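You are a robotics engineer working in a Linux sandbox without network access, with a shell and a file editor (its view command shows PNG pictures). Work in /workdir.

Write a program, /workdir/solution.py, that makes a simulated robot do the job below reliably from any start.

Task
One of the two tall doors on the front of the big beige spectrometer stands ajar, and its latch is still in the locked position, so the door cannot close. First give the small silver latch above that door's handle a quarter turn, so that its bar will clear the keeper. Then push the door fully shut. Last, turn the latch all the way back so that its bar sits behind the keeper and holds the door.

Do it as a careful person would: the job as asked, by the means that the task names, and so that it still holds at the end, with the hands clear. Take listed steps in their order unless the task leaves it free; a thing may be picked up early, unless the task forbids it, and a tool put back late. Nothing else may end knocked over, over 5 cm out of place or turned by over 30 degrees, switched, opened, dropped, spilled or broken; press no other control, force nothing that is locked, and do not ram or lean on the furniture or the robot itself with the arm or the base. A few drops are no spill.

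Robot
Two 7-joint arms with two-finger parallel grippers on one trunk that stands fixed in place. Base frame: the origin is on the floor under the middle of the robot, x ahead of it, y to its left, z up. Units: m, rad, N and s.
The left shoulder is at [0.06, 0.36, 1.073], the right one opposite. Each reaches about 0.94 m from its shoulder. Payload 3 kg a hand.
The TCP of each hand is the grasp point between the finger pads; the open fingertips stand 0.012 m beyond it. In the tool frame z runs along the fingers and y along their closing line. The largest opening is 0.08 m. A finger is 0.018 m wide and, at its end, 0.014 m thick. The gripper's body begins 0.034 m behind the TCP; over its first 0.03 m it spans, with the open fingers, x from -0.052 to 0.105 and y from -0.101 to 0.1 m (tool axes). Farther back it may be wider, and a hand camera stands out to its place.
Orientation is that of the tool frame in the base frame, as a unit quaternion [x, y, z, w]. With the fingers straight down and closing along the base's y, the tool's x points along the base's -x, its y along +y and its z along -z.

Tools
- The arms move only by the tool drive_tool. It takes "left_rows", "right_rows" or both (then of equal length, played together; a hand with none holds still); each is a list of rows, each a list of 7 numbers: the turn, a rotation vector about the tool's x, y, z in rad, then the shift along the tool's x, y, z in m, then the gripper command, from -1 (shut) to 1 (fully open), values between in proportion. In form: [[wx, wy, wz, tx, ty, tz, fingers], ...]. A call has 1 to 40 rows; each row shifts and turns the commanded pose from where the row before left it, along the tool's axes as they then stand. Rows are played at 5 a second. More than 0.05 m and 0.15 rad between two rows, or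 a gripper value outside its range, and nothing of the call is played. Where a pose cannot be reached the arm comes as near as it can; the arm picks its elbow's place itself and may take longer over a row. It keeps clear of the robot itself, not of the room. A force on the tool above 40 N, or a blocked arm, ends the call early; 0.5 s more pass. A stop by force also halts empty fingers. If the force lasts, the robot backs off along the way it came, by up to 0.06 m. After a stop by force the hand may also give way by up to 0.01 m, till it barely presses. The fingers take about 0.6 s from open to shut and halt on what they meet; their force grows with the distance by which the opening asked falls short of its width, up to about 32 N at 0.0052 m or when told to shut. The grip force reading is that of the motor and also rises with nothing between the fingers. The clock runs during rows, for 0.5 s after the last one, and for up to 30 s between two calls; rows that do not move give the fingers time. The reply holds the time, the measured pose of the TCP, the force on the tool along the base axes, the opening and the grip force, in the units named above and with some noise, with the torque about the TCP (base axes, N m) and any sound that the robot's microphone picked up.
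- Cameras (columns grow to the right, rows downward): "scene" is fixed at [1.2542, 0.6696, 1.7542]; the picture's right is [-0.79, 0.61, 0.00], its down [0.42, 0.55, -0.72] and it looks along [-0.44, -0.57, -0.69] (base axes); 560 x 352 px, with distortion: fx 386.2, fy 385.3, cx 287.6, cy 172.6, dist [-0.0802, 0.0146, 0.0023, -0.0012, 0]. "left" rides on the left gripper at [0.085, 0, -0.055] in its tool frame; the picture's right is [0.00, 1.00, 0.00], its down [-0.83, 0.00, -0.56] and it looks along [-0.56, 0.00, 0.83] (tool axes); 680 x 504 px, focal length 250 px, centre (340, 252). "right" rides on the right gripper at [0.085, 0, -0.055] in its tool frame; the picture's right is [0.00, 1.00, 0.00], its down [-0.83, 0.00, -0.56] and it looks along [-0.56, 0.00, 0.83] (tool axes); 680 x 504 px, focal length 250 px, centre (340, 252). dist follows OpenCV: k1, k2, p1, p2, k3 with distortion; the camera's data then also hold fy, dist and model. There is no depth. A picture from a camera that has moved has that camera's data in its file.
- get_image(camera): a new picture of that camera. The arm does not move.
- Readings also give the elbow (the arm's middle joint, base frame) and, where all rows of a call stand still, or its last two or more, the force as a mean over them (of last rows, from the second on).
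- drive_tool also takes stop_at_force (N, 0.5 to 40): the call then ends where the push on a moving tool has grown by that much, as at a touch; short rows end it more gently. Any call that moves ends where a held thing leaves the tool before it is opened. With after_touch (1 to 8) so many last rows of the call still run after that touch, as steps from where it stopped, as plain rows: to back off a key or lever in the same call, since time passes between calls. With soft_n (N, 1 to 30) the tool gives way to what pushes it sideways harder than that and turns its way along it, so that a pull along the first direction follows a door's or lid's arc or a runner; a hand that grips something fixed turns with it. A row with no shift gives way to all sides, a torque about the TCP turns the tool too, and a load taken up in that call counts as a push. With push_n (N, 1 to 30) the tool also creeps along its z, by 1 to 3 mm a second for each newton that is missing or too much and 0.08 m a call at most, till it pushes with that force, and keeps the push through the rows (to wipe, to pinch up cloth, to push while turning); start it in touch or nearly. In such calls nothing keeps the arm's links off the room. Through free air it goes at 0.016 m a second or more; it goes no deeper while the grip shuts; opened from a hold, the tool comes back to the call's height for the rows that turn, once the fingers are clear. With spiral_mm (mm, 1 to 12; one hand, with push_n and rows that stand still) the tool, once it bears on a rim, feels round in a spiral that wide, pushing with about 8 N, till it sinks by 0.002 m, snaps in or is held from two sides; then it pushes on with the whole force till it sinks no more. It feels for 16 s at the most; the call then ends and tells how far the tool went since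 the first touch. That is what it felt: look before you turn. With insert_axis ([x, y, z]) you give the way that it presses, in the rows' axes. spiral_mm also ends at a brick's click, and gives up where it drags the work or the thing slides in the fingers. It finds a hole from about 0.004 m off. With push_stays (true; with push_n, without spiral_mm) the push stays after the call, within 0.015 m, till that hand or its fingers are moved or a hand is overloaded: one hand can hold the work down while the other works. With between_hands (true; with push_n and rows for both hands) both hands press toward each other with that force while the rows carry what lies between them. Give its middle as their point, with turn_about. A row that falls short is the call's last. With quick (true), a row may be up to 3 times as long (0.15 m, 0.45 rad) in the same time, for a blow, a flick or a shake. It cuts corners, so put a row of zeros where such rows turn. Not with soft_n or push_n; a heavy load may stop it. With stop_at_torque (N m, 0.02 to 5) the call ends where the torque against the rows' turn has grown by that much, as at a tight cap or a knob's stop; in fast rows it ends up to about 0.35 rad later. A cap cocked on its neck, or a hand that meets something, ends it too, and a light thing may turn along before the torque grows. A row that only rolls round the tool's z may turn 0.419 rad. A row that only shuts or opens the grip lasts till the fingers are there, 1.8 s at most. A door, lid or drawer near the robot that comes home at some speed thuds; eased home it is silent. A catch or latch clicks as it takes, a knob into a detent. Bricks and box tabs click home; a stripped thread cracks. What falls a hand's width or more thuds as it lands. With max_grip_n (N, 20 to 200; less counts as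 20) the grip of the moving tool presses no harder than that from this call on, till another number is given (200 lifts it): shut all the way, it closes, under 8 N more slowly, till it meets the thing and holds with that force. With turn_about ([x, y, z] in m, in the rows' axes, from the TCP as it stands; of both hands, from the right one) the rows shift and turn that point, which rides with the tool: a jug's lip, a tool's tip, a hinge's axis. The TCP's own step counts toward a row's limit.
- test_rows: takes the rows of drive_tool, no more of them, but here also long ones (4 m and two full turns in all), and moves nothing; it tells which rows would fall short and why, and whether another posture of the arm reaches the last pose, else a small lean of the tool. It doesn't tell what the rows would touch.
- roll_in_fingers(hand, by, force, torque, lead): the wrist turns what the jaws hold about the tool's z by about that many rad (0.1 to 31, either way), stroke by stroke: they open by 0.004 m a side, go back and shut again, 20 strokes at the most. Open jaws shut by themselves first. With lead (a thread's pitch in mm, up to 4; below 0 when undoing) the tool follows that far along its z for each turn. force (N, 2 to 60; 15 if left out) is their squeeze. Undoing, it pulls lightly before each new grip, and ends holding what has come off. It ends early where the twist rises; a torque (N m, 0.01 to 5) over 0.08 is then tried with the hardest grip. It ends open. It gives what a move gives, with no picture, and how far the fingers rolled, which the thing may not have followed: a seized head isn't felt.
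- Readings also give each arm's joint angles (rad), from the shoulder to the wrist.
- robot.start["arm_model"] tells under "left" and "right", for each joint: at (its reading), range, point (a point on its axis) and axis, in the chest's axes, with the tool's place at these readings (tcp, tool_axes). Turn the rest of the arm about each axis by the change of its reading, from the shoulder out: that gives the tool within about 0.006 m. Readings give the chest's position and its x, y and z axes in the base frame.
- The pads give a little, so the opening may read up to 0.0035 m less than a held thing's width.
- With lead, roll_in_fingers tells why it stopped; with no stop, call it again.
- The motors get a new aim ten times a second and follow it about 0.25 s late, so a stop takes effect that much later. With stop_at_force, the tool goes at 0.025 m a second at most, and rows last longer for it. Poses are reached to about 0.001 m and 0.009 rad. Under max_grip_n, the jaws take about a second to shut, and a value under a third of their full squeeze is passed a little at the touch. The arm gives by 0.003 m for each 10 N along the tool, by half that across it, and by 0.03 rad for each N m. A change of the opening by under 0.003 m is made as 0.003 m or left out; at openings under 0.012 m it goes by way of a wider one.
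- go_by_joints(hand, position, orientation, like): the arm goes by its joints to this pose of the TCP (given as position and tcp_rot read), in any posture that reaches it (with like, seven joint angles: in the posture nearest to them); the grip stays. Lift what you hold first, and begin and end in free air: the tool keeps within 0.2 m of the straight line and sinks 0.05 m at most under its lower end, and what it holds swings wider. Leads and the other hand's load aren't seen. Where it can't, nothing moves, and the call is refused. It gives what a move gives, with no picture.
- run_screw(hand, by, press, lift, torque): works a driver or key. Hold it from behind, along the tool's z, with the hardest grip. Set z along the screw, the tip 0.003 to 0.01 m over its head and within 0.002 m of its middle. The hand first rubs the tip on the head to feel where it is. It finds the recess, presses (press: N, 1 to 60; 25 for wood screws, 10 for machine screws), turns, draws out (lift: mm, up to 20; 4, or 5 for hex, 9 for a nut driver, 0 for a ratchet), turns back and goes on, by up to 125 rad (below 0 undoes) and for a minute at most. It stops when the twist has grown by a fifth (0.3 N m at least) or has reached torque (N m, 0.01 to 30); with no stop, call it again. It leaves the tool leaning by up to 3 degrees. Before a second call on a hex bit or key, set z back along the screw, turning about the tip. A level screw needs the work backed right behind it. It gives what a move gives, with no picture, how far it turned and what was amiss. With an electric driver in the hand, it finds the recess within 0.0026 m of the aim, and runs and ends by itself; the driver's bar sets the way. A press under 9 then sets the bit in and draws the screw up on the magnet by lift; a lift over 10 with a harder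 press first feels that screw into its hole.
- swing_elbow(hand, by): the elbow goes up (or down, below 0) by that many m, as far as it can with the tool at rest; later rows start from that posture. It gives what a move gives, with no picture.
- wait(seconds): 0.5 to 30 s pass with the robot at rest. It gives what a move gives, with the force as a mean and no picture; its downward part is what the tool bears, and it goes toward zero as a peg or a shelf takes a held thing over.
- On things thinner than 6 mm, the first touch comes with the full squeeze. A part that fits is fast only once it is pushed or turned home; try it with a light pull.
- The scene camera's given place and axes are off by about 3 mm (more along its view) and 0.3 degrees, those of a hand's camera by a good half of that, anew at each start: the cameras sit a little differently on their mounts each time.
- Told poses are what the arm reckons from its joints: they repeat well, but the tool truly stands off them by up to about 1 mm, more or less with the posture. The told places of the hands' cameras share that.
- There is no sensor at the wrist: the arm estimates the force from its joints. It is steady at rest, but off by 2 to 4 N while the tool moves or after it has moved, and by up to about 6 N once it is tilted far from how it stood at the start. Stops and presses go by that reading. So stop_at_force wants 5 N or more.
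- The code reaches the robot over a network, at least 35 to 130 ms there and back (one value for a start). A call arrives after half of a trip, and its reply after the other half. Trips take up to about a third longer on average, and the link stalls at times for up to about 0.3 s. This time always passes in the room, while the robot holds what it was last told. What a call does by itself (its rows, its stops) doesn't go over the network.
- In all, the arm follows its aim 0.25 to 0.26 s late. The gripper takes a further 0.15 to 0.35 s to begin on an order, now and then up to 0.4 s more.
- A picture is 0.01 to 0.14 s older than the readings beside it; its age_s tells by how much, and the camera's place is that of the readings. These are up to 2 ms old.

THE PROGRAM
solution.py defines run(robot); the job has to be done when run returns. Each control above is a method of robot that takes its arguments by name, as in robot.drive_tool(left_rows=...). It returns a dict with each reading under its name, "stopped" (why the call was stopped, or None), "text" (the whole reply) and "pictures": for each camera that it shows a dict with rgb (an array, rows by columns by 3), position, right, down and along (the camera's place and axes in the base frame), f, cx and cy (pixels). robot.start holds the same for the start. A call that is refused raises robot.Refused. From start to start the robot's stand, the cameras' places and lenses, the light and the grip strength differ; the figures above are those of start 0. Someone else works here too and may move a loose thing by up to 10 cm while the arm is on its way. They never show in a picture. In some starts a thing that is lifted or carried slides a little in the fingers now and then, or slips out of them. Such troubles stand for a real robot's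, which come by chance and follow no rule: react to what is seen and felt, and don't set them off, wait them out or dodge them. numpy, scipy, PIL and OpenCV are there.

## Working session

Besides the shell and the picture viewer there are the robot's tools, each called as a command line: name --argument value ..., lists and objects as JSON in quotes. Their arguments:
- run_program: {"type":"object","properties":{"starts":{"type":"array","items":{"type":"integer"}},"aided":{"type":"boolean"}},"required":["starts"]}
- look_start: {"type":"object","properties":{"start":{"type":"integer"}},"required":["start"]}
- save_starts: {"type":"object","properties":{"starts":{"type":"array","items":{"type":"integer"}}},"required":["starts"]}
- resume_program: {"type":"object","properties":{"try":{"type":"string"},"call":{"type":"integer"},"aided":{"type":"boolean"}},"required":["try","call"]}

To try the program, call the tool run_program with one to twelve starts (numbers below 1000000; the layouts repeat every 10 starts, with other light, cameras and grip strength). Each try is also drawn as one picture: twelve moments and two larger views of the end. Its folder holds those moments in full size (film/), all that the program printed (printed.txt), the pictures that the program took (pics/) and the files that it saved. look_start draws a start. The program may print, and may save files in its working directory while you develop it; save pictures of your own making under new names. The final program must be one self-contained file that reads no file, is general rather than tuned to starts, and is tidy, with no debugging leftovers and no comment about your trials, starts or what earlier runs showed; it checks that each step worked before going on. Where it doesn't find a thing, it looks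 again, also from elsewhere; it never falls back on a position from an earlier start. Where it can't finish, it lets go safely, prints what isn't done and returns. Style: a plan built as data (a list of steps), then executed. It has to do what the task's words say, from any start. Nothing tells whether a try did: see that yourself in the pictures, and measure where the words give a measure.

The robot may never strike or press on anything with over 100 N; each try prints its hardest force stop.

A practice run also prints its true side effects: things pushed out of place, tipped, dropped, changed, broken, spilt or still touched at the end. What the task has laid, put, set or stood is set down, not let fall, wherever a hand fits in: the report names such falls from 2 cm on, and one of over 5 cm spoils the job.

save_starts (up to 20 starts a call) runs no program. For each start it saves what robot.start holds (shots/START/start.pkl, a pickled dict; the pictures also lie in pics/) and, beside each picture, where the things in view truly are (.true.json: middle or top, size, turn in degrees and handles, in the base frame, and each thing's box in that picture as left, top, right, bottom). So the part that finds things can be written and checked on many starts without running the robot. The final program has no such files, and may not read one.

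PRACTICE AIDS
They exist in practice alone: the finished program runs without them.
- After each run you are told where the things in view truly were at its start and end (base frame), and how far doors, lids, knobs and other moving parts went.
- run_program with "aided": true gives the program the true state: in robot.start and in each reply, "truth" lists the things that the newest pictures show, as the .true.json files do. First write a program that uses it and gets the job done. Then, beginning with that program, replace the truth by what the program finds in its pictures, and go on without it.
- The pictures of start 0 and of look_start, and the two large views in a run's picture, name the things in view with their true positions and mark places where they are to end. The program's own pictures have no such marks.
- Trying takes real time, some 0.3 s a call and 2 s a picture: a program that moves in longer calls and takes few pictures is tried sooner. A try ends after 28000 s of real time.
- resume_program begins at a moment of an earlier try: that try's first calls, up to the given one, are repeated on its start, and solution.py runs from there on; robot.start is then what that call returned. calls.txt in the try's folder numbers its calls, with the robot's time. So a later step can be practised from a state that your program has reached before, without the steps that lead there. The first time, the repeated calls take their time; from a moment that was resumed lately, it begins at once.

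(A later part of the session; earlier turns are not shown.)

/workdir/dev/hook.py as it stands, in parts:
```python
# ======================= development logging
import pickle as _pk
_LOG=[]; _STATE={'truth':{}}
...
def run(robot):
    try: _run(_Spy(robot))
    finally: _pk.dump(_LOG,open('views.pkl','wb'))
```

```bash
cd /workdir; grep -v -E "spot|image|place" runs/008_start5/printed.txt | head -22 | cut -c1-200; echo; grep -v -E "spot|image|place" runs/008_start0/printed.txt | sed -e 's/hand would fall short//' | head -62 | cut -c1-170 | grep -v "test.*row 4: the arm is str"
```

```text
Done: find the door that stands ajar
   test left_ every row is in reach
   7.7 l 29 {} [0.3415, 0.6019, 0.9648] F [-1.9, 1.5, -2.2] w 0.08 q [-0.7, 0.1, -0.6, 2.7, 1.4, 1.7, 0.3]  
   8.9 l 3 {} [0.4019, 0.5743, 0.965] F [-1.3, 0.9, -2.3] w 0.08 q [-0.6, 0.1, -0.5, 2.7, 1.6, 1.6, 0.3]  
   12.4 l 14 {} [0.402, 0.575, 0.9647] F [-1.5, 0.6, -2.1] w 0.08 q [-0.6, 0.1, -0.5, 2.7, 1.6, 1.6, 1.9]  
   15.9 l 14 {} [0.402, 0.5751, 0.9643] F [-0.2, 1.4, -2.6] w 0.08 q [-0.6, 0.1, -0.5, 2.7, 1.6, 1.6, 0.3]  
   17.4 l 4 {} [0.4379, 0.5573, 0.9655] F [-2.1, 0.8, -2.5] w 0.0323 q [-0.6, 0.1, -0.4, 2.7, 1.7, 1.5, 0.3]  
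   19.1 l 6 {'stop_at_force': 8} [0.4484, 0.5532, 0.9645] F [-0.1, 0.7, -2.4] w 0.0323 q [-0.5, 0.1, -0.4, 2.7, 1.8, 1.5, 0.3]  
   21.1 l 1 {'max_grip_n': 20} [0.4482, 0.5534, 0.9645] F [-0.3, 0.7, -2.4] w 0.005 q [-0.5, 0.1, -0.4, 2.7, 1.8, 1.5, 0.3]  
   25.3 l 18 {'stop_at_torque': 0.6} [0.4479, 0.5533, 0.9647] F [0.5, 0.4, -1.0] w 0.005 q [-0.5, 0.1, -0.4, 2.7, 1.8, 1.5, 1.8]  
   27.0 l 11 {'stop_at_torque': 0.25} [0.4479, 0.5532, 0.9647] F [-0.9, 0.9, -1.1] w 0.005 q [-0.5, 0.1, -0.4, 2.7, 1.8, 1.5, 1.9] stopped in row 6 (left hand): the torque grew by the amount  
   28.0 l 1 {'max_grip_n': 20} [0.4479, 0.5533, 0.9648] F [-0.5, 1.2, -1.3] w 0.0319 q [-0.5, 0.1, -0.4, 2.7, 1.8, 1.5, 1.9]  
   29.8 l 6 {} [0.4016, 0.5745, 0.9651] F [-0.9, 0.3, -0.7] w 0.0319 q [-0.6, 0.1, -0.5, 2.7, 1.6, 1.6, 1.9]  
Done: give the latch a quarter turn
   test left_ every row is in reach
   test left_ every row is in reach
   33.6 l 14 {} [0.3385, 0.6049, 0.9643] F [-1.0, 2.1, -1.7] w 0.08 q [-0.7, 0.1, -0.6, 2.7, 1.4, 1.7, 0.3]  
   34.8 l 3 {} [0.401, 0.574, 0.965] F [-1.0, 1.1, -3.0] w 0.08 q [-0.6, 0.1, -0.5, 2.7, 1.6, 1.6, 0.3]  
   38.3 l 14 {} [0.4002, 0.5745, 0.9653] F [-1.2, -0.6, -2.7] w 0.08 q [-0.6, 0.1, -0.5, 2.7, 1.6, 1.6, 1.9]  
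   40.0 l 5 {} [0.4375, 0.5576, 0.965] F [-0.5, 0.8, -2.1] w 0.0504 q [-0.6, 0.1, -0.4, 2.7, 1.7, 1.6, 1.9]  
   48.6 l 40 {'stop_at_force': 10} [0.5966, 0.5053, 0.9642] F [-1.4, 1.3, -1.5] w 0.0504 q [-0.3, 0.2, -0.1, 2.6, 2.6, 1.2, 1.8]  
   50.8 l 8 {'stop_at_force': 10} [0.6296, 0.5015, 0.9641] F [-0.6, -0.7, -2.3] w 0.0504 q [-0.3, 0.2, -0.1, 2.5, 2.7, 1.2, 1.8]  

Done: find the door that stands ajar
   test left_ left : row 4, 5, 8, 9 (row 4: joint 7 at its end (1 is at the shoulder); short by 0.002 m and 0.192 rad; anot
   test left_ every row is in reach
   6.2 l 21 {} [0.7768, 0.1554, 0.965] F [-1.8, 0.9, 1.6] w 0.08 q [-0.2, 0.8, 0.3, 1.7, 1.7, 1.2, 0.7]  
   7.6 l 3 {} [0.7967, 0.0875, 0.9651] F [-0.2, 2.5, -0.4] w 0.08 q [-0.1, 0.8, 0.3, 1.5, 1.8, 1.1, 0.7]  
   11.2 l 14 {} [0.7964, 0.0868, 0.9651] F [-1.4, 1.4, 1.1] w 0.08 q [-0.0, 0.8, 0.3, 1.5, 1.8, 1.1, -0.9]  
   14.8 l 14 {} [0.7962, 0.088, 0.9651] F [-1.9, 0.5, 0.0] w 0.08 q [-0.0, 0.8, 0.2, 1.5, 1.8, 1.1, -2.4]  
   16.5 l 5 {} [0.8096, 0.0514, 0.9648] F [-1.2, 1.5, -0.6] w 0.0317 q [0.1, 0.9, 0.2, 1.4, 1.8, 1.1, -2.4]  
   18.5 l 7 {'stop_at_force': 8} [0.8141, 0.039, 0.9645] F [-0.9, 1.8, 0.6] w 0.0317 q [0.1, 0.9, 0.2, 1.4, 1.8, 1.0, -2.4]  
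   20.5 l 1 {'max_grip_n': 20} [0.814, 0.0389, 0.9644] F [-1.6, 1.2, 0.6] w 0.0051 q [0.1, 0.9, 0.2, 1.4, 1.8, 1.0, -2.4]  
   25.1 l 18 {'stop_at_torque': 0.6} [0.8133, 0.039, 0.9647] F [-1.9, 1.8, 0.0] w 0.0051 q [0.0, 0.9, 0.3, 1.4, 1.8, 1.0, -0.9]  
   27.1 l 11 {'stop_at_torque': 0.25} [0.8133, 0.039, 0.9647] F [-2.3, 1.8, -0.5] w 0.0048 q [0.0, 0.9, 0.3, 1.4, 1.8, 1.0, -0.8] stopped in row 7 (left hand): the torque
   28.3 l 1 {'max_grip_n': 20} [0.8133, 0.039, 0.9647] F [-1.9, 1.3, -0.2] w 0.032 q [0.0, 0.9, 0.3, 1.4, 1.8, 1.0, -0.8]  
   30.1 l 6 {} [0.7955, 0.0874, 0.9653] F [0.1, 0.5, 0.6] w 0.032 q [-0.1, 0.8, 0.3, 1.5, 1.8, 1.1, -0.9]  
Done: give the latch a quarter turn
   test left_ left : row 3, 4, 5, 6, 7, 8, 9, 10, 11, 12, 13, 14, 15, 16, 17, 18, 19 (row 3: joint 7 at its end (1 is at th
   test left_ left : row 14, 15, 16, 17, 18, 19 (row 14: the arm is stretched; short by 0.015 m and 0.035 rad; no clear pos
   test left_ left : row 3, 4, 5, 6, 7, 8, 9, 10, 11, 12, 13, 14, 15, 16, 17, 18, 19 (row 3: joint 7 at its end (1 is at th
   test left_ left : row 14, 15, 16, 17, 18, 19 (row 14: the arm is stretched; short by 0.014 m and 0.035 rad; no clear pos
   test left_ left : row 3, 4, 5, 6, 7, 8, 9, 10, 11, 12, 13, 14, 15, 16, 17, 18, 19 (row 3: joint 7 at its end (1 is at th
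   test left_ left : row 14, 15, 16, 17, 18, 19 (row 14: the arm is stretched; short by 0.014 m and 0.035 rad; no clear pos
   test left_ left : row 4, 5, 6, 7, 12, 13, 14, 15, 16, 17, 18, 19 (row 4: joint 7 at its end (1 is at the shoulder); shor
   test left_ left : row 14, 15, 16, 17, 18, 19 (row 14: the arm is stretched; short by 0.015 m and 0.035 rad; no clear pos
   test left_ left : row 5, 13, 14, 15, 16, 17, 18, 19 (row 5: joint 7 at its end (1 is at the shoulder); short by 0.014 m 
   test left_ left : row 14, 15, 16, 17, 18, 19 (row 14: the arm is stretched; short by 0.015 m and 0.035 rad; no clear pos
   test left_ left : row 13, 14, 15, 16, 17, 18, 19 (row 13: joint 7 at its end (1 is at the shoulder); short by 0.004 m an
   test left_ left : row 14, 15, 16, 17, 18, 19 (row 14: the arm is stretched; short by 0.016 m and 0.035 rad; no clear pos
   test left_ left : row 13, 14, 15, 16, 17, 18, 19 (row 13: joint 7 at its end (1 is at the shoulder); short by 0.004 m an
   test left_ left : row 13, 14, 15, 16, 17, 18, 19 (row 13: the arm is stretched; short by 0.003 m and 0.0 rad; no clear p
   test left_ left : row 11, 12, 13 (row 11: the arm is stretched; short by 0.014 m and 0.035 rad; no clear posture reaches
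   test left_ left : row 11, 12 (row 11: the arm is stretched; short by 0.014 m and 0.035 rad; no clear posture reaches the
   test left_ left : row 11 (row 11: the arm is stretched; short by 0.014 m and 0.035 rad; no clear posture reaches the las
   test left_ every row is in reach
   33.7 l 4 {} [0.8097, 0.0498, 0.964] F [0.5, 2.8, 0.1] w 0.0499 q [-0.0, 0.9, 0.3, 1.4, 1.8, 1.0, -0.8]  
   40.7 l 32 {'stop_at_force': 10} [0.868, -0.075, 0.9657] F [-0.6, 1.5, 0.6] w 0.0499 q [0.3, 1.2, 0.3, 0.8, 1.9, 0.6, -0.8]  
   42.5 l 6 {} [0.8357, -0.0265, 0.9658] F [0.7, 3.3, 1.4] w 0.0499 q [0.1, 1.0, 0.4, 1.2, 2.1, 0.7, -1.0]  
   test left_ left : row 4, 5, 6, 7, 8, 9, 10, 11, 12 (row 4: joint 7 at its end (1 is at the shoulder); short by 0.03 m an
   test left_ left : row 6, 7, 8, 9, 10, 11, 12 (row 6: the arm is stretched; short by 0.004 m and 0.0 rad; no clear postur
   test left_ left : row 4, 5, 6, 7, 8, 9, 10, 11, 12 (row 4: joint 7 at its end (1 is at the shoulder); short by 0.007 m a
   test left_ left : row 6, 7, 8, 9, 10, 11, 12 (row 6: the arm is stretched; short by 0.004 m and 0.0 rad; no clear postur
   test left_ left : row 5, 6, 7, 8, 9, 10, 11, 12 (row 5: joint 7 at its end (1 is at the shoulder); short by 0.013 m and 
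   test left_ left : row 6, 7, 8, 9, 10, 11, 12 (row 6: the arm is stretched; short by 0.004 m and 0.0 rad; no clear postur
   test left_ left : row 5, 6, 7, 8, 9, 10, 11, 12 (row 5: joint 7 at its end (1 is at the shoulder); short by 0.005 m and 
   test left_ left : row 6, 7, 8, 9, 10, 11, 12 (row 6: the arm is stretched; short by 0.004 m and 0.0 rad; no clear postur
   test left_ left : row 6, 7, 8, 9, 10, 11, 12 (row 6: joint 7 at its end (1 is at the shoulder); short by 0.012 m and 0.0
   test left_ left : row 6, 7, 8, 9, 10, 11, 12 (row 6: the arm is stretched; short by 0.005 m and 0.017 rad; no clear post
   test left_ left : row 6, 7, 8, 9, 10, 11, 12 (row 6: joint 7 at its end (1 is at the shoulder); short by 0.009 m and 0.0
   test left_ left : row 6, 7, 8, 9, 10, 11, 12 (row 6: the arm is stretched; short by 0.006 m and 0.017 rad; no clear post
   test left_ left : row 6, 7, 8, 9, 10, 11, 12 (row 6: the arm is stretched; short by 0.011 m and 0.017 rad; no clear post
   test left_ left : row 6, 7, 8, 9, 10, 11, 12 (row 6: the arm is stretched; short by 0.007 m and 0.017 rad; no clear post
   52.4 l 38 {} [0.4605, 0.4611, 1.1511] F [0.5, 1.5, -0.9] w 0.0499 q [-0.6, -0.5, 0.3, 2.3, 0.1, 1.3, -0.4]  
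   test right right : row 2, 3, 4, 5, 6, 7, 8, 9, 10, 11, 12, 13 (row 2: the arm is stretched; short by 0.128 m and 0.628 r
   test right right : row 2, 3, 4, 5, 6, 7, 8, 9, 10, 11, 12, 13 (row 2: the arm is stretched; short by 0.128 m and 0.628 r
   test right right : row 2, 3, 4, 5, 6, 7, 8, 9, 10, 11, 12, 13 (row 2: the arm is stretched; short by 0.086 m and 0.436 r
   test right right : row 2, 3, 4, 5, 6, 7, 8, 9, 10, 11, 12, 13 (row 2: the arm is stretched; short by 0.086 m and 0.436 r
   test right right : row 2, 3, 4, 5, 6, 7, 8, 9, 10, 11, 12, 13 (row 2: the arm is stretched; short by 0.04 m and 0.192 ra
   test right right : row 2, 3, 4, 5, 6, 7, 8, 9, 10, 11, 12, 13 (row 2: the arm is stretched; short by 0.04 m and 0.192 ra
   test right right : row 3, 4, 5, 6, 7, 8 (row 3: the arm is stretched; short by 0.037 m and 0.0 rad; another posture of t
   test right right : row 3, 4, 5, 6, 7, 8 (row 3: the arm is stretched; short by 0.037 m and 0.0 rad; another posture of t
   test right every row is in reach
   59.5 r 27 {} [0.7779, 0.018, 0.9645] F [-0.2, -2.8, -2.7] w 0.08 q [0.7, 1.2, 0.1, 0.9, -1.7, 1.6, -1.1]  
   61.0 r 3 {} [0.8301, -0.0355, 0.9658] F [1.5, -1.8, -1.7] w 0.08 q [0.6, 1.2, 0.1, 0.8, -1.7, 1.5, -1.1]  
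```

```bash
cd /workdir/dev; python3 - <<'E'
s=open('hook.py').read()
s=s.replace("import pickle as _pk","import pickle as _pk, builtins as _bi\n_F=[]\ndef print(*a):\n    t=' '.join(map(str,a)); _F.append(t)\n    if not t.startswith((' ','Done')): _bi.print(t)")
s=s.replace("finally: _pk.dump(_LOG,open('views.pkl','wb'))","finally: _pk.dump(_LOG,open('views.pkl','wb')); open('log.txt','w').write('\\n'.join(_F)+'\\n')")
open('hook.py','w').write(s)
E
(cat p1.py p2.py p3.py; echo "STUB=True"; cat hook.py) > ../solution.py; ls ../runs/008_start5
```

```text
calls.txt
film
film.png
pics
printed.txt
solution.py
views.pkl
```

run_program --starts '[1,2,4,6,10,15]' --aided true

```text
start 1: the program ran to its end; ended at 83 s after 50 calls; force stops 1, the hardest at 40 N; side effects: none; picture: runs/009_start1/film.png
truly, at the start (base frame, m): spectrometer service door latch middle [0.752, 0.084, 0.971], turned to 0.0 degrees (shut 0.0, open 90.0); spectrometer service door middle [0.923, 0.145, 0.538], turned to 25.0 degrees (shut 0.0, open 80.0); spectrometer mains door latch middle [0.735, -0.226, 0.971], turned to 0.0 degrees (shut 0.0, open 90.0)
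truly, at the end (base frame, m): spectrometer service door latch middle [0.869, -0.091, 0.971], turned to 0.0 degrees (shut 0.0, open 90.0); spectrometer service door middle [0.998, 0.036, 0.538], turned to 0.0 degrees (shut 0.0, open 80.0); spectrometer mains door latch middle [0.735, -0.226, 0.971], turned to 0.0 degrees (shut 0.0, open 90.0)
truly, parts that move: spectrometer service door latch turns from 0 (shut) to 90 (open) degrees: 0 at the start, 0 to 90 on the way, 0 at the end; spectrometer service door turns from 0 (shut) to 80 (open) degrees: 25 at the start, -0 to 25 on the way, 0 at the end; spectrometer mains door latch turns from 0 (shut) to 90 (open) degrees: 0 at the start, 0 to 0 on the way, 0 at the end; spare fittings case right clip turns from 0 (shut) to 80 (open) degrees: -0 at the start, -0 to -0 on the way, -0 at the end; spare fittings case left clip turns from 0 (shut) to 80 (open) degrees: -0 at the start, -0 to -0 on the way, -0 at the end; red tool case left clip turns from 0 (shut) to 80 (open) degrees: -0 at the start, -0 to -0 on the way, -0 at the end; spare fittings case lid turns from 0 (shut) to 115 (open) degrees: -0 at the start, -0 to -0 on the way, -0 at the end; tubing case right clip turns from 0 (shut) to 80 (open) degrees: -0 at the start, -0 to -0 on the way, -0 at the end

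start 2: the program ran to its end; ended at 131 s after 97 calls; force stops 0; side effects: none; picture: runs/009_start2/film.png
truly, at the start (base frame, m): spectrometer service door latch middle [0.788, 0.049, 0.971], turned to 0.0 degrees (shut 0.0, open 90.0); spectrometer service door middle [0.958, 0.11, 0.538], turned to 25.0 degrees (shut 0.0, open 80.0); spectrometer mains door latch middle [0.77, -0.261, 0.971], turned to 0.0 degrees (shut 0.0, open 90.0); red tool case left clip middle [0.943, -0.255, 1.34], turned to -0.0 degrees (shut 0.0, open 80.0); red tool case middle [0.943, -0.405, 1.322], turned -139.0 degrees
truly, at the end (base frame, m): spectrometer service door latch middle [0.904, -0.126, 0.971], turned to 0.0 degrees (shut 0.0, open 90.0); spectrometer service door middle [1.033, 0.001, 0.538], turned to 0.0 degrees (shut 0.0, open 80.0); spectrometer mains door latch middle [0.77, -0.261, 0.971], turned to 0.0 degrees (shut 0.0, open 90.0)
truly, parts that move: spectrometer service door latch turns from 0 (shut) to 90 (open) degrees: 0 at the start, 0 to 90 on the way, 0 at the end; spectrometer service door turns from 0 (shut) to 80 (open) degrees: 25 at the start, -0 to 25.1 on the way, 0 at the end; spectrometer mains door latch turns from 0 (shut) to 90 (open) degrees: 0 at the start, 0 to 0 on the way, 0 at the end; red tool case left clip turns from 0 (shut) to 80 (open) degrees: -0 at the start, -0 to -0 on the way, -0 at the end; spare fittings case right clip turns from 0 (shut) to 80 (open) degrees: -0 at the start, -0 to -0 on the way, -0 at the end; spare fittings case left clip turns from 0 (shut) to 80 (open) degrees: -0 at the start, -0 to -0 on the way, -0 at the end; spare fittings case lid turns from 0 (shut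) to 115 (open) degrees: -0 at the start, -0 to -0 on the way, -0 at the end; tubing case right clip turns from 0 (shut) to 80 (open) degrees: -0 at the start, -0 to -0 on the way, -0 at the end
give the latch a quarter turn: the fingers closed to 21.8 mm, so they do not hold the wing

start 4: the program ran to its end; ended at 85 s after 50 calls; force stops 0; side effects: none; picture: runs/009_start4/film.png
truly, at the start (base frame, m): spectrometer service door latch middle [0.752, 0.084, 0.971], turned to 0.0 degrees (shut 0.0, open 90.0); spectrometer service door middle [0.923, 0.145, 0.538], turned to 25.0 degrees (shut 0.0, open 80.0); spectrometer mains door latch middle [0.735, -0.225, 0.971], turned to 0.0 degrees (shut 0.0, open 90.0)
truly, at the end (base frame, m): spectrometer service door latch middle [0.869, -0.091, 0.971], turned to 0.1 degrees (shut 0.0, open 90.0); spectrometer service door middle [0.998, 0.037, 0.538], turned to 0.0 degrees (shut 0.0, open 80.0); spectrometer mains door latch middle [0.735, -0.225, 0.971], turned to 0.0 degrees (shut 0.0, open 90.0)
truly, parts that move: spectrometer service door latch turns from 0 (shut) to 90 (open) degrees: 0 at the start, 0 to 90 on the way, 0.1 at the end; spectrometer service door turns from 0 (shut) to 80 (open) degrees: 25 at the start, -0 to 25 on the way, 0 at the end; spectrometer mains door latch turns from 0 (shut) to 90 (open) degrees: 0 at the start, 0 to 0 on the way, 0 at the end; spare fittings case right clip turns from 0 (shut) to 80 (open) degrees: -0 at the start, -0 to -0 on the way, -0 at the end; spare fittings case left clip turns from 0 (shut) to 80 (open) degrees: -0 at the start, -0 to -0 on the way, -0 at the end; red tool case left clip turns from 0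 (shut) to 80 (open) degrees: -0 at the start, -0 to -0 on the way, -0 at the end; spare fittings case lid turns from 0 (shut) to 115 (open) degrees: -0 at the start, -0 to -0 on the way, -0 at the end

start 6: the program ran to its end; ended at 108 s after 94 calls; force stops 0; side effects: none; picture: runs/009_start6/film.png
truly, at the start (base frame, m): spectrometer service door latch middle [0.823, 0.013, 0.971], turned to 0.0 degrees (shut 0.0, open 90.0); spectrometer service door middle [0.994, 0.074, 0.538], turned to 25.0 degrees (shut 0.0, open 80.0); spectrometer mains door latch middle [0.805, -0.296, 0.971], turned to 0.0 degrees (shut 0.0, open 90.0); red tool case right clip middle [0.829, -0.42, 1.34], turned to -0.0 degrees (shut 0.0, open 80.0); red tool case left clip middle [0.979, -0.29, 1.34], turned to -0.0 degrees (shut 0.0, open 80.0); red tool case middle [0.978, -0.44, 1.322], turned -139.0 degrees
truly, at the end (base frame, m): spectrometer service door latch middle [0.94, -0.162, 0.971], turned to -0.0 degrees (shut 0.0, open 90.0); spectrometer service door middle [1.068, -0.034, 0.538], turned to 0.0 degrees (shut 0.0, open 80.0); spectrometer mains door latch middle [0.805, -0.296, 0.971], turned to 0.0 degrees (shut 0.0, open 90.0)
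truly, parts that move: spectrometer service door latch turns from 0 (shut) to 90 (open) degrees: 0 at the start, 0 to 90 on the way, -0 at the end; spectrometer service door turns from 0 (shut) to 80 (open) degrees: 25 at the start, -0 to 25 on the way, 0 at the end; spectrometer mains door latch turns from 0 (shut) to 90 (open) degrees: 0 at the start, 0 to 0 on the way, 0 at the end; red tool case right clip turns from 0 (shut) to 80 (open) degrees: -0 at the start, -0 to -0 on the way, -0 at the end; red tool case left clip turns from 0 (shut) to 80 (open) degrees: -0 at the start, -0 to -0 on the way, -0 at the end; spare fittings case right clip turns from 0 (shut) to 80 (open) degrees: -0 at the start, -0 to -0 on the way, -0 at the end; spare fittings case left clip turns from 0 (shut) to 80 (open) degrees: -0 at the start, -0 to -0 on the way, -0 at the end; spare fittings case lid turns from 0 (shut) to 115 (open) degrees: -0 at the start, -0 to -0 on the way, -0 at the end

start 10: the program ran to its end; ended at 107 s after 94 calls; force stops 0; side effects: none; picture: runs/009_start10/film.png
truly, at the start (base frame, m): spectrometer service door latch middle [0.823, 0.013, 0.971], turned to 0.0 degrees (shut 0.0, open 90.0); spectrometer service door middle [0.994, 0.074, 0.538], turned to 25.0 degrees (shut 0.0, open 80.0); spectrometer mains door latch middle [0.805, -0.296, 0.971], turned to 0.0 degrees (shut 0.0, open 90.0)
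truly, at the end (base frame, m): spectrometer service door latch middle [0.939, -0.162, 0.971], turned to -0.0 degrees (shut 0.0, open 90.0); spectrometer service door middle [1.068, -0.034, 0.538], turned to 0.1 degrees (shut 0.0, open 80.0); spectrometer mains door latch middle [0.805, -0.296, 0.971], turned to 0.0 degrees (shut 0.0, open 90.0)
truly, parts that move: spectrometer service door latch turns from 0 (shut) to 90 (open) degrees: 0 at the start, 0 to 90 on the way, -0 at the end; spectrometer service door turns from 0 (shut) to 80 (open) degrees: 25 at the start, -0 to 25 on the way, 0.1 at the end; spectrometer mains door latch turns from 0 (shut) to 90 (open) degrees: 0 at the start, 0 to 0 on the way, 0 at the end; spare fittings case right clip turns from 0 (shut) to 80 (open) degrees: -0 at the start, -0 to -0 on the way, -0 at the end; spare fittings case left clip turns from 0 (shut) to 80 (open) degrees: -0 at the start, -0 to -0 on the way, -0 at the end; red tool case left clip turns from 0 (shut) to 80 (open) degrees: -0 at the start, -0 to -0 on the way, -0 at the end; spare fittings case lid turns from 0 (shut) to 115 (open) degrees: -0 at the start, -0 to -0 on the way, -0 at the end

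start 15: the program ran to its end; ended at 83 s after 47 calls; force stops 0; side effects: none; picture: runs/009_start15/film.png
truly, at the start (base frame, m): spectrometer service door latch middle [0.473, 0.541, 0.971], turned to 0.0 degrees (shut 0.0, open 90.0); spectrometer service door middle [0.55, 0.705, 0.538], turned to 25.0 degrees (shut 0.0, open 80.0); red tool case right clip middle [0.783, 0.239, 1.34], turned to -0.0 degrees (shut 0.0, open 80.0); spectrometer mains door latch middle [0.679, 0.31, 0.971], turned to 0.0 degrees (shut 0.0, open 90.0)
truly, at the end (base frame, m): spectrometer service door latch middle [0.679, 0.5, 0.971], turned to 0.0 degrees (shut 0.0, open 90.0); spectrometer service door middle [0.68, 0.681, 0.538], turned to 0.0 degrees (shut 0.0, open 80.0); spectrometer mains door latch middle [0.679, 0.31, 0.971], turned to 0.0 degrees (shut 0.0, open 90.0); red tool case right clip middle [0.783, 0.239, 1.34], turned to -0.0 degrees (shut 0.0, open 80.0)
truly, parts that move: spectrometer service door latch turns from 0 (shut) to 90 (open) degrees: 0 at the start, 0 to 90 on the way, 0 at the end; spectrometer service door turns from 0 (shut) to 80 (open) degrees: 25 at the start, -0 to 25 on the way, 0 at the end; red tool case right clip turns from 0 (shut) to 80 (open) degrees: -0 at the start, -0 to -0 on the way, -0 at the end; spectrometer mains door latch turns from 0 (shut) to 90 (open) degrees: 0 at the start, 0 to 0 on the way, 0 at the end; spare fittings case right clip turns from 0 (shut) to 80 (open) degrees: -0 at the start, -0 to -0 on the way, -0 at the end; spare fittings case left clip turns from 0 (shut) to 80 (open) degrees: -0 at the start, -0 to -0 on the way, -0 at the end; red tool case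 left clip turns from 0 (shut) to 80 (open) degrees: -0 at the start, -0 to -0 on the way, -0 at the end; spare fittings case lid turns from 0 (shut) to 115 (open) degrees: -0 at the start, -0 to -0 on the way, -0 at the end
```

```bash
cd /workdir; ls; ls dev runs; cat dev/p1.py
```

```text
dev
m.png
m_left.png
m_right.png
m_scene.png
pics
runs
shots
solution.py
start0
tab.py
dev:
a.txt
b.txt
cam.py
coarse.pkl
data.py
e1.py
e2.py
e3.py
e4.py
hook.py
kin.py
mont.py
p1.py
p2.py
p3.py
reach.py
see1.py
see2.py
t1.py
t2.py
t3.py
util.py
z.py

runs:
002_start8
003_start8
006_start0
007_start0
008_start0
008_start5
009_start1
009_start10
009_start15
009_start2
009_start4
009_start6
"""Unlock the latch of the spectrometer's ajar door, push the door shut and lock the latch again.

The cabinet is found by fitting a model of its front to the pictures; the latch is then measured
from close by with the hand's camera. Each step is done by a hand that can reach it, and is checked
by sight before the next one begins.
"""
from collections import namedtuple

import cv2
import numpy as np
from scipy.ndimage import map_coordinates
from scipy.optimize import least_squares, minimize
from scipy.spatial.transform import Rotation
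from scipy.special import expit

UP = np.array([0.0, 0.0, 1.0])
DEG = np.pi / 180

# The spectrometer's measures (m). Places on it are (along, out, up): along the front from the
# door's hinge, out of the front and up from the floor.
FRONT_LEFT, FRONT_RIGHT, FRONT_TOP = -0.115, 1.055, 1.27
DOOR_WIDTH, DOOR_BOTTOM, DOOR_TOP, KICK_TOP = 0.610, 0.058, 1.027, 0.162
BAND_LEFT, BAND_RIGHT, BAND_BOTTOM, BAND_TOP = 0.04, 1.03, 1.12, 1.23
LATCH_ALONG, LATCH_UP = 0.486, 0.965
ROSETTE_RADIUS, ROSETTE_OUT = 0.011, 0.003
WING_LENGTH, WING_THICK, WING_OUT = 0.022, 0.005, 0.016
LOCKED, UNLOCKED = 0.0, 90 * DEG  # the wing's turn from upright, anticlockwise for one who faces it


class Trouble(Exception):
    """A step did not go as it should."""


# ---------------------------------------------------------------------------------- geometry

def turn(axis, angle):
    return Rotation.from_rotvec(np.asarray(axis) * angle).as_matrix()


def to_base(cabinet, places, on_door):
    """Base-frame points of places on the door or on the fixed front.

    cabinet is (hinge x, hinge y, heading of the front's outward normal, the door's angle).
    """
    heading = cabinet[2] - cabinet[3] * on_door
    along, out, up = np.moveaxis(np.asarray(places, float), -1, 0)
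    c, s = np.cos(heading), np.sin(heading)
    return np.stack([cabinet[0] - along * s + out * c, cabinet[1] + along * c + out * s, up], -1)


def face_axes(cabinet, on_door):
    """The along, out and up directions of the door or of the fixed front, as rows."""
    return to_base([0, 0, *cabinet[2:]], np.eye(3), on_door)


def to_face(cabinet, point, on_door):
    return face_axes(cabinet, on_door) @ (point - [cabinet[0], cabinet[1], 0])


def pierce(x, y, heading, origin, way):
    """Where rays meet the upright plane through (x, y): ray length, along, up, and the origin's out."""
    c, s = np.cos(heading), np.sin(heading)
    dx, dy = origin[..., 0] - x, origin[..., 1] - y
    out = dx * c + dy * s
    length = -out / (way[..., 0] * c + way[..., 1] * s + 1e-9)
    along = dy * c - dx * s + length * (way[..., 1] * c - way[..., 0] * s)
    return length, along, origin[..., 2] + length * way[..., 2], out


# ---------------------------------------------------------------------------------- pictures

def project(pic, points):
    """Pixels (column, row) of base-frame points in a hand camera's picture."""
    d = points - pic["position"]
    depth = np.maximum(d @ pic["along"], 1e-3)
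    return np.stack([pic["cx"] + pic["f"] * (d @ pic["right"]) / depth,
                     pic["cy"] + pic["f"] * (d @ pic["down"]) / depth], -1) - 0.5


def rays(pic, columns, rows):
    xy = np.stack([(columns + 0.5 - pic["cx"]) / pic["f"], (rows + 0.5 - pic["cy"]) / pic.get("fy", pic["f"])], -1)
    if "dist" in pic:
        xy = cv2.undistortPoints(xy[:, None], np.eye(3), np.asarray(pic["dist"], float))[:, 0]
    return pic["along"] + xy[:, :1] * pic["right"] + xy[:, 1:] * pic["down"]


def sample(image, pixels):
    return map_coordinates(image, [pixels[..., 1], pixels[..., 0]], order=1)


def blurred(pic, sigma):
    return cv2.GaussianBlur(pic["rgb"].astype(np.float32), (0, 0), sigma)


def with_colours(pic, on_hand):
    """Adds the pixels that the open gripper leaves free, and each pixel's share in five colours:
    beige, shaded beige, maroon, dark and grey. The picture's own greys set the white balance."""
    rows, columns = np.indices(pic["rgb"].shape[:2])
    x, y = np.abs(columns - pic["cx"]) / pic["f"], (rows - pic["cy"]) / pic["f"]
    free = (y < 0.2) | ((y < 0.68) & (x < 0.3)) | (not on_hand)
    log = np.log(blurred(pic, 1.5) + 4)
    red, yellow, light = log[..., 0] - log[..., 1], log[..., 1] - log[..., 2], log.mean(2)
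    bright = free & (light > np.median(light[free]) - 0.3)
    grey = bright & (red + yellow <= np.percentile((red + yellow)[bright], 30))
    red, yellow, light = red - np.median(red[grey]), yellow - np.median(yellow[grey]), light - np.median(light[bright])
    maroon = expit((red - yellow - 0.03) / 0.015) * expit((-0.2 - light) / 0.08)
    beige = (1 - maroon) * expit((yellow - 0.045) / 0.012)
    dark, rest = expit((-0.6 - light) / 0.08), 1 - maroon - beige
    colours = np.stack([beige * (1 - dark), beige * dark, maroon, rest * dark, rest * (1 - dark)], -1)
    return dict(pic, on_hand=on_hand, free=free, colours=colours)


# ---------------------------------------------------------------------------------- finding the cabinet

ROOM, PAINT, STRIP, OPENING, DOOR_BACK, CLUTTER = range(6)
COLOUR_ODDS = np.array([  # how likely each of the five colours is on each of these surfaces
    [0.05, 0.03, 0.02, 0.15, 0.75],
    [0.80, 0.04, 0.01, 0.04, 0.11],
    [0.08, 0.06, 0.56, 0.20, 0.10],
    [0.03, 0.25, 0.04, 0.60, 0.08],
    [0.20, 0.55, 0.02, 0.18, 0.05],
    [0.45, 0.05, 0.10, 0.05, 0.35]], np.float32)

Edge = namedtuple("Edge", "on_door start end paint_side")
EDGES = [  # lines where the beige paint meets something darker
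    Edge(1, (0.606, 0, 0.20), (0.606, 0, 1.00), (-1, 0, 0)),
    Edge(1, (0.04, 0, KICK_TOP), (0.58, 0, KICK_TOP), (0, 0, 1)),
    Edge(1, (0.10, -0.0215, DOOR_TOP), (0.58, -0.0215, DOOR_TOP), (0, 1, 0)),
    Edge(0, (0.617, 0, 0.20), (0.617, 0, 1.00), (1, 0, 0)),
    Edge(0, (0.64, 0, KICK_TOP), (1.03, 0, KICK_TOP), (0, 0, 1)),
    Edge(0, (0.64, 0, 1.0305), (1.03, 0, 1.0305), (0, 0, -1)),
    Edge(0, (0.10, 0, 1.035), (1.03, 0, 1.035), (0, 0, 1)),
    Edge(0, (0.08, 0, BAND_BOTTOM), (1.00, 0, BAND_BOTTOM), (0, 0, -1))]


def surfaces(cabinets, origins, ways):
    """The surface that each ray meets, for each of several guesses of the cabinet."""
    x, y, heading, ajar = cabinets.astype(np.float32).T[:, :, None]
    length, along, up, out = pierce(x, y, heading, origins, ways)
    kind = np.full(length.shape, ROOM, np.int8)
    ahead = (length > 0) & (out > 0)
    beside, above = (along < FRONT_LEFT) & (up > 0.3), (up >= FRONT_TOP) & (along < FRONT_RIGHT + 0.3)
    kind[ahead & (along > -0.6) & (beside | above)] = CLUTTER
    front = ahead & (along > FRONT_LEFT) & (along < FRONT_RIGHT) & (up > DOOR_BOTTOM) & (up < FRONT_TOP)
    kind[front] = PAINT
    kind[front & (along > 0) & (up < KICK_TOP)] = STRIP
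    kind[front & (along > BAND_LEFT) & (along < BAND_RIGHT) & (up > BAND_BOTTOM) & (up < BAND_TOP)] = STRIP
    kind[front & (along > 0) & (along < DOOR_WIDTH) & (up < DOOR_TOP)] = OPENING
    length, along, up, out = pierce(x, y, heading - ajar, origins, ways)
    door = (length > 0) & (along > 0) & (along < DOOR_WIDTH) & (up > DOOR_BOTTOM) & (up < DOOR_TOP)
    kind[door] = PAINT
    kind[door & (up < KICK_TOP)] = STRIP
    kind[door & (out < 0)] = DOOR_BACK
    return kind


def colour_score(pics, thinning):
    """A function that tells how much better guesses of the cabinet explain the colours than a bare room."""
    origins, ways, gains = [], [], []
    for pic in pics:
        rows, columns = np.nonzero(pic["free"])
        keep = np.random.default_rng(0).choice(len(rows), len(rows) // thinning, replace=False)
        rows, columns = rows[keep], columns[keep]
        origins.append(np.tile(pic["position"], (len(rows), 1)))
        ways.append(rays(pic, columns, rows))
        odds = np.log(pic["colours"][rows, columns] @ COLOUR_ODDS.T)
        gains.append(odds - odds[:, [ROOM]])
    origins, ways, gains = (np.concatenate(part).astype(np.float32) for part in (origins, ways, gains))
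    index, batch = np.arange(len(ways)), max(1, 100000 // len(ways))
    return lambda cabinets: np.concatenate([gains[index, surfaces(cabinets[i:i + batch], origins, ways)].mean(1)
                                            for i in range(0, len(cabinets), batch)])


def climb(score, cabinet, spread):
    """Cross-entropy search round a guess; gives the best cabinet and its score."""
    rng, covariance = np.random.default_rng(0), np.diag(np.square(spread))
    for _ in range(10):
        guesses = rng.multivariate_normal(cabinet, covariance, 120)
        guesses[:, 3] = np.abs(guesses[:, 3])
        best = guesses[np.argsort(-score(guesses))[:20]] - cabinet
        covariance = 0.3 * covariance + 0.7 * best.T @ best / len(best)
        cabinet = cabinet + best.mean(0)
    return cabinet, score(cabinet[None])[0]


def trace_edges(pic, cabinet, reach):
    """Points of the model's edges, the pixels where they are seen and the directions across them."""
    count = 30
    on_door, start, end, paint_side = (np.repeat(part, count, 0) for part in zip(*EDGES))
    places = start + np.tile(np.linspace(0, 1, count), len(EDGES))[:, None] * (end - start)
    points, paint = to_base(cabinet, places, on_door), to_base(cabinet, places + 0.012 * paint_side, on_door)
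    pixels = project(pic, points)
    run = project(pic, to_base(cabinet, places + 0.002 * (end - start), on_door)) - pixels
    across = run[:, ::-1] * [1, -1] / (np.linalg.norm(run, axis=1, keepdims=True) + 1e-9)
    across *= np.sign(np.sum(across * (project(pic, paint) - pixels), 1))[:, None]
    steps = np.arange(-reach, reach + 0.1, 0.25)
    lines = pixels[:, None] + steps[:, None] * across[:, None]
    light = blurred(pic, 0.8).mean(2)
    rise = sample(light, lines + 0.5 * across[:, None]) - sample(light, lines - 0.5 * across[:, None])
    best = rise.argmax(1)
    seen = lines[np.arange(len(lines)), best]
    length, along, up, out = pierce(*cabinet[:2], cabinet[2] - cabinet[3], pic["position"], paint - pic["position"])
    behind_door = (length > 0) & (length < 1) & (along > 0) & (along < DOOR_WIDTH + 0.02) & (up < DOOR_TOP + 0.01)
    in_view = np.where(on_door, (out > 0.02) | (places[:, 2] == DOOR_TOP), ~behind_door)
    good = (in_view & ((points - pic["position"]) @ pic["along"] > 0.05) & (sample(pic["free"] * 1.0, seen) > 0.9)
            & (rise.max(1) > 4) & (best > 0) & (best < len(steps) - 1)
            & (sample(pic["colours"][..., 0], seen + 3 * across) > 0.5))
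    return places[good], on_door[good], seen[good], across[good]


def fit_edges(pics, cabinet):
    """Sharpens a guess of the cabinet; also gives the number of edge points that agree with it."""
    for reach in (7, 4, 2.5):
        traces = [(pic, *trace_edges(pic, cabinet, reach)) for pic in pics]

        def misfit(guess):
            gaps = [np.sum((project(pic, to_base(guess, places, on_door)) - seen) * across, 1)
                    for pic, places, on_door, seen, across in traces]
            return np.concatenate(gaps + [(guess - cabinet) / 0.02])

        fit = least_squares(misfit, cabinet, loss="cauchy", f_scale=reach / 3)
        cabinet = fit.x
    return cabinet, np.sum(np.abs(fit.fun) < 1.5)


def find_cabinet(pics):
    """The cabinet as these pictures show it, or None."""
    heading, gap, side, ajar = (grid.ravel() for grid in np.meshgrid(
        np.arange(90, 271, 10) * DEG, np.arange(0.4, 1.21, 0.08), np.arange(-1.6, 0.61, 0.1), np.array([15, 35, 60]) * DEG))
    c, s = np.cos(heading), np.sin(heading)
    guesses = np.stack([-gap * c - side * s, -gap * s + side * c, heading, ajar], 1)
    rough = colour_score(pics, 400)
    seeds = guesses[np.argsort(-rough(guesses))[:8]]
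    cabinet, _ = max((climb(rough, seed, [0.06, 0.06, 0.1, 0.15]) for seed in seeds), key=lambda found: found[1])
    cabinet, score = climb(colour_score(pics, 36), cabinet, [0.015, 0.015, 0.02, 0.03])
    cabinet, agreeing = fit_edges([pic for pic in pics if pic["on_hand"]], cabinet)
    return cabinet if score > 0.25 and agreeing > 70 else None
```

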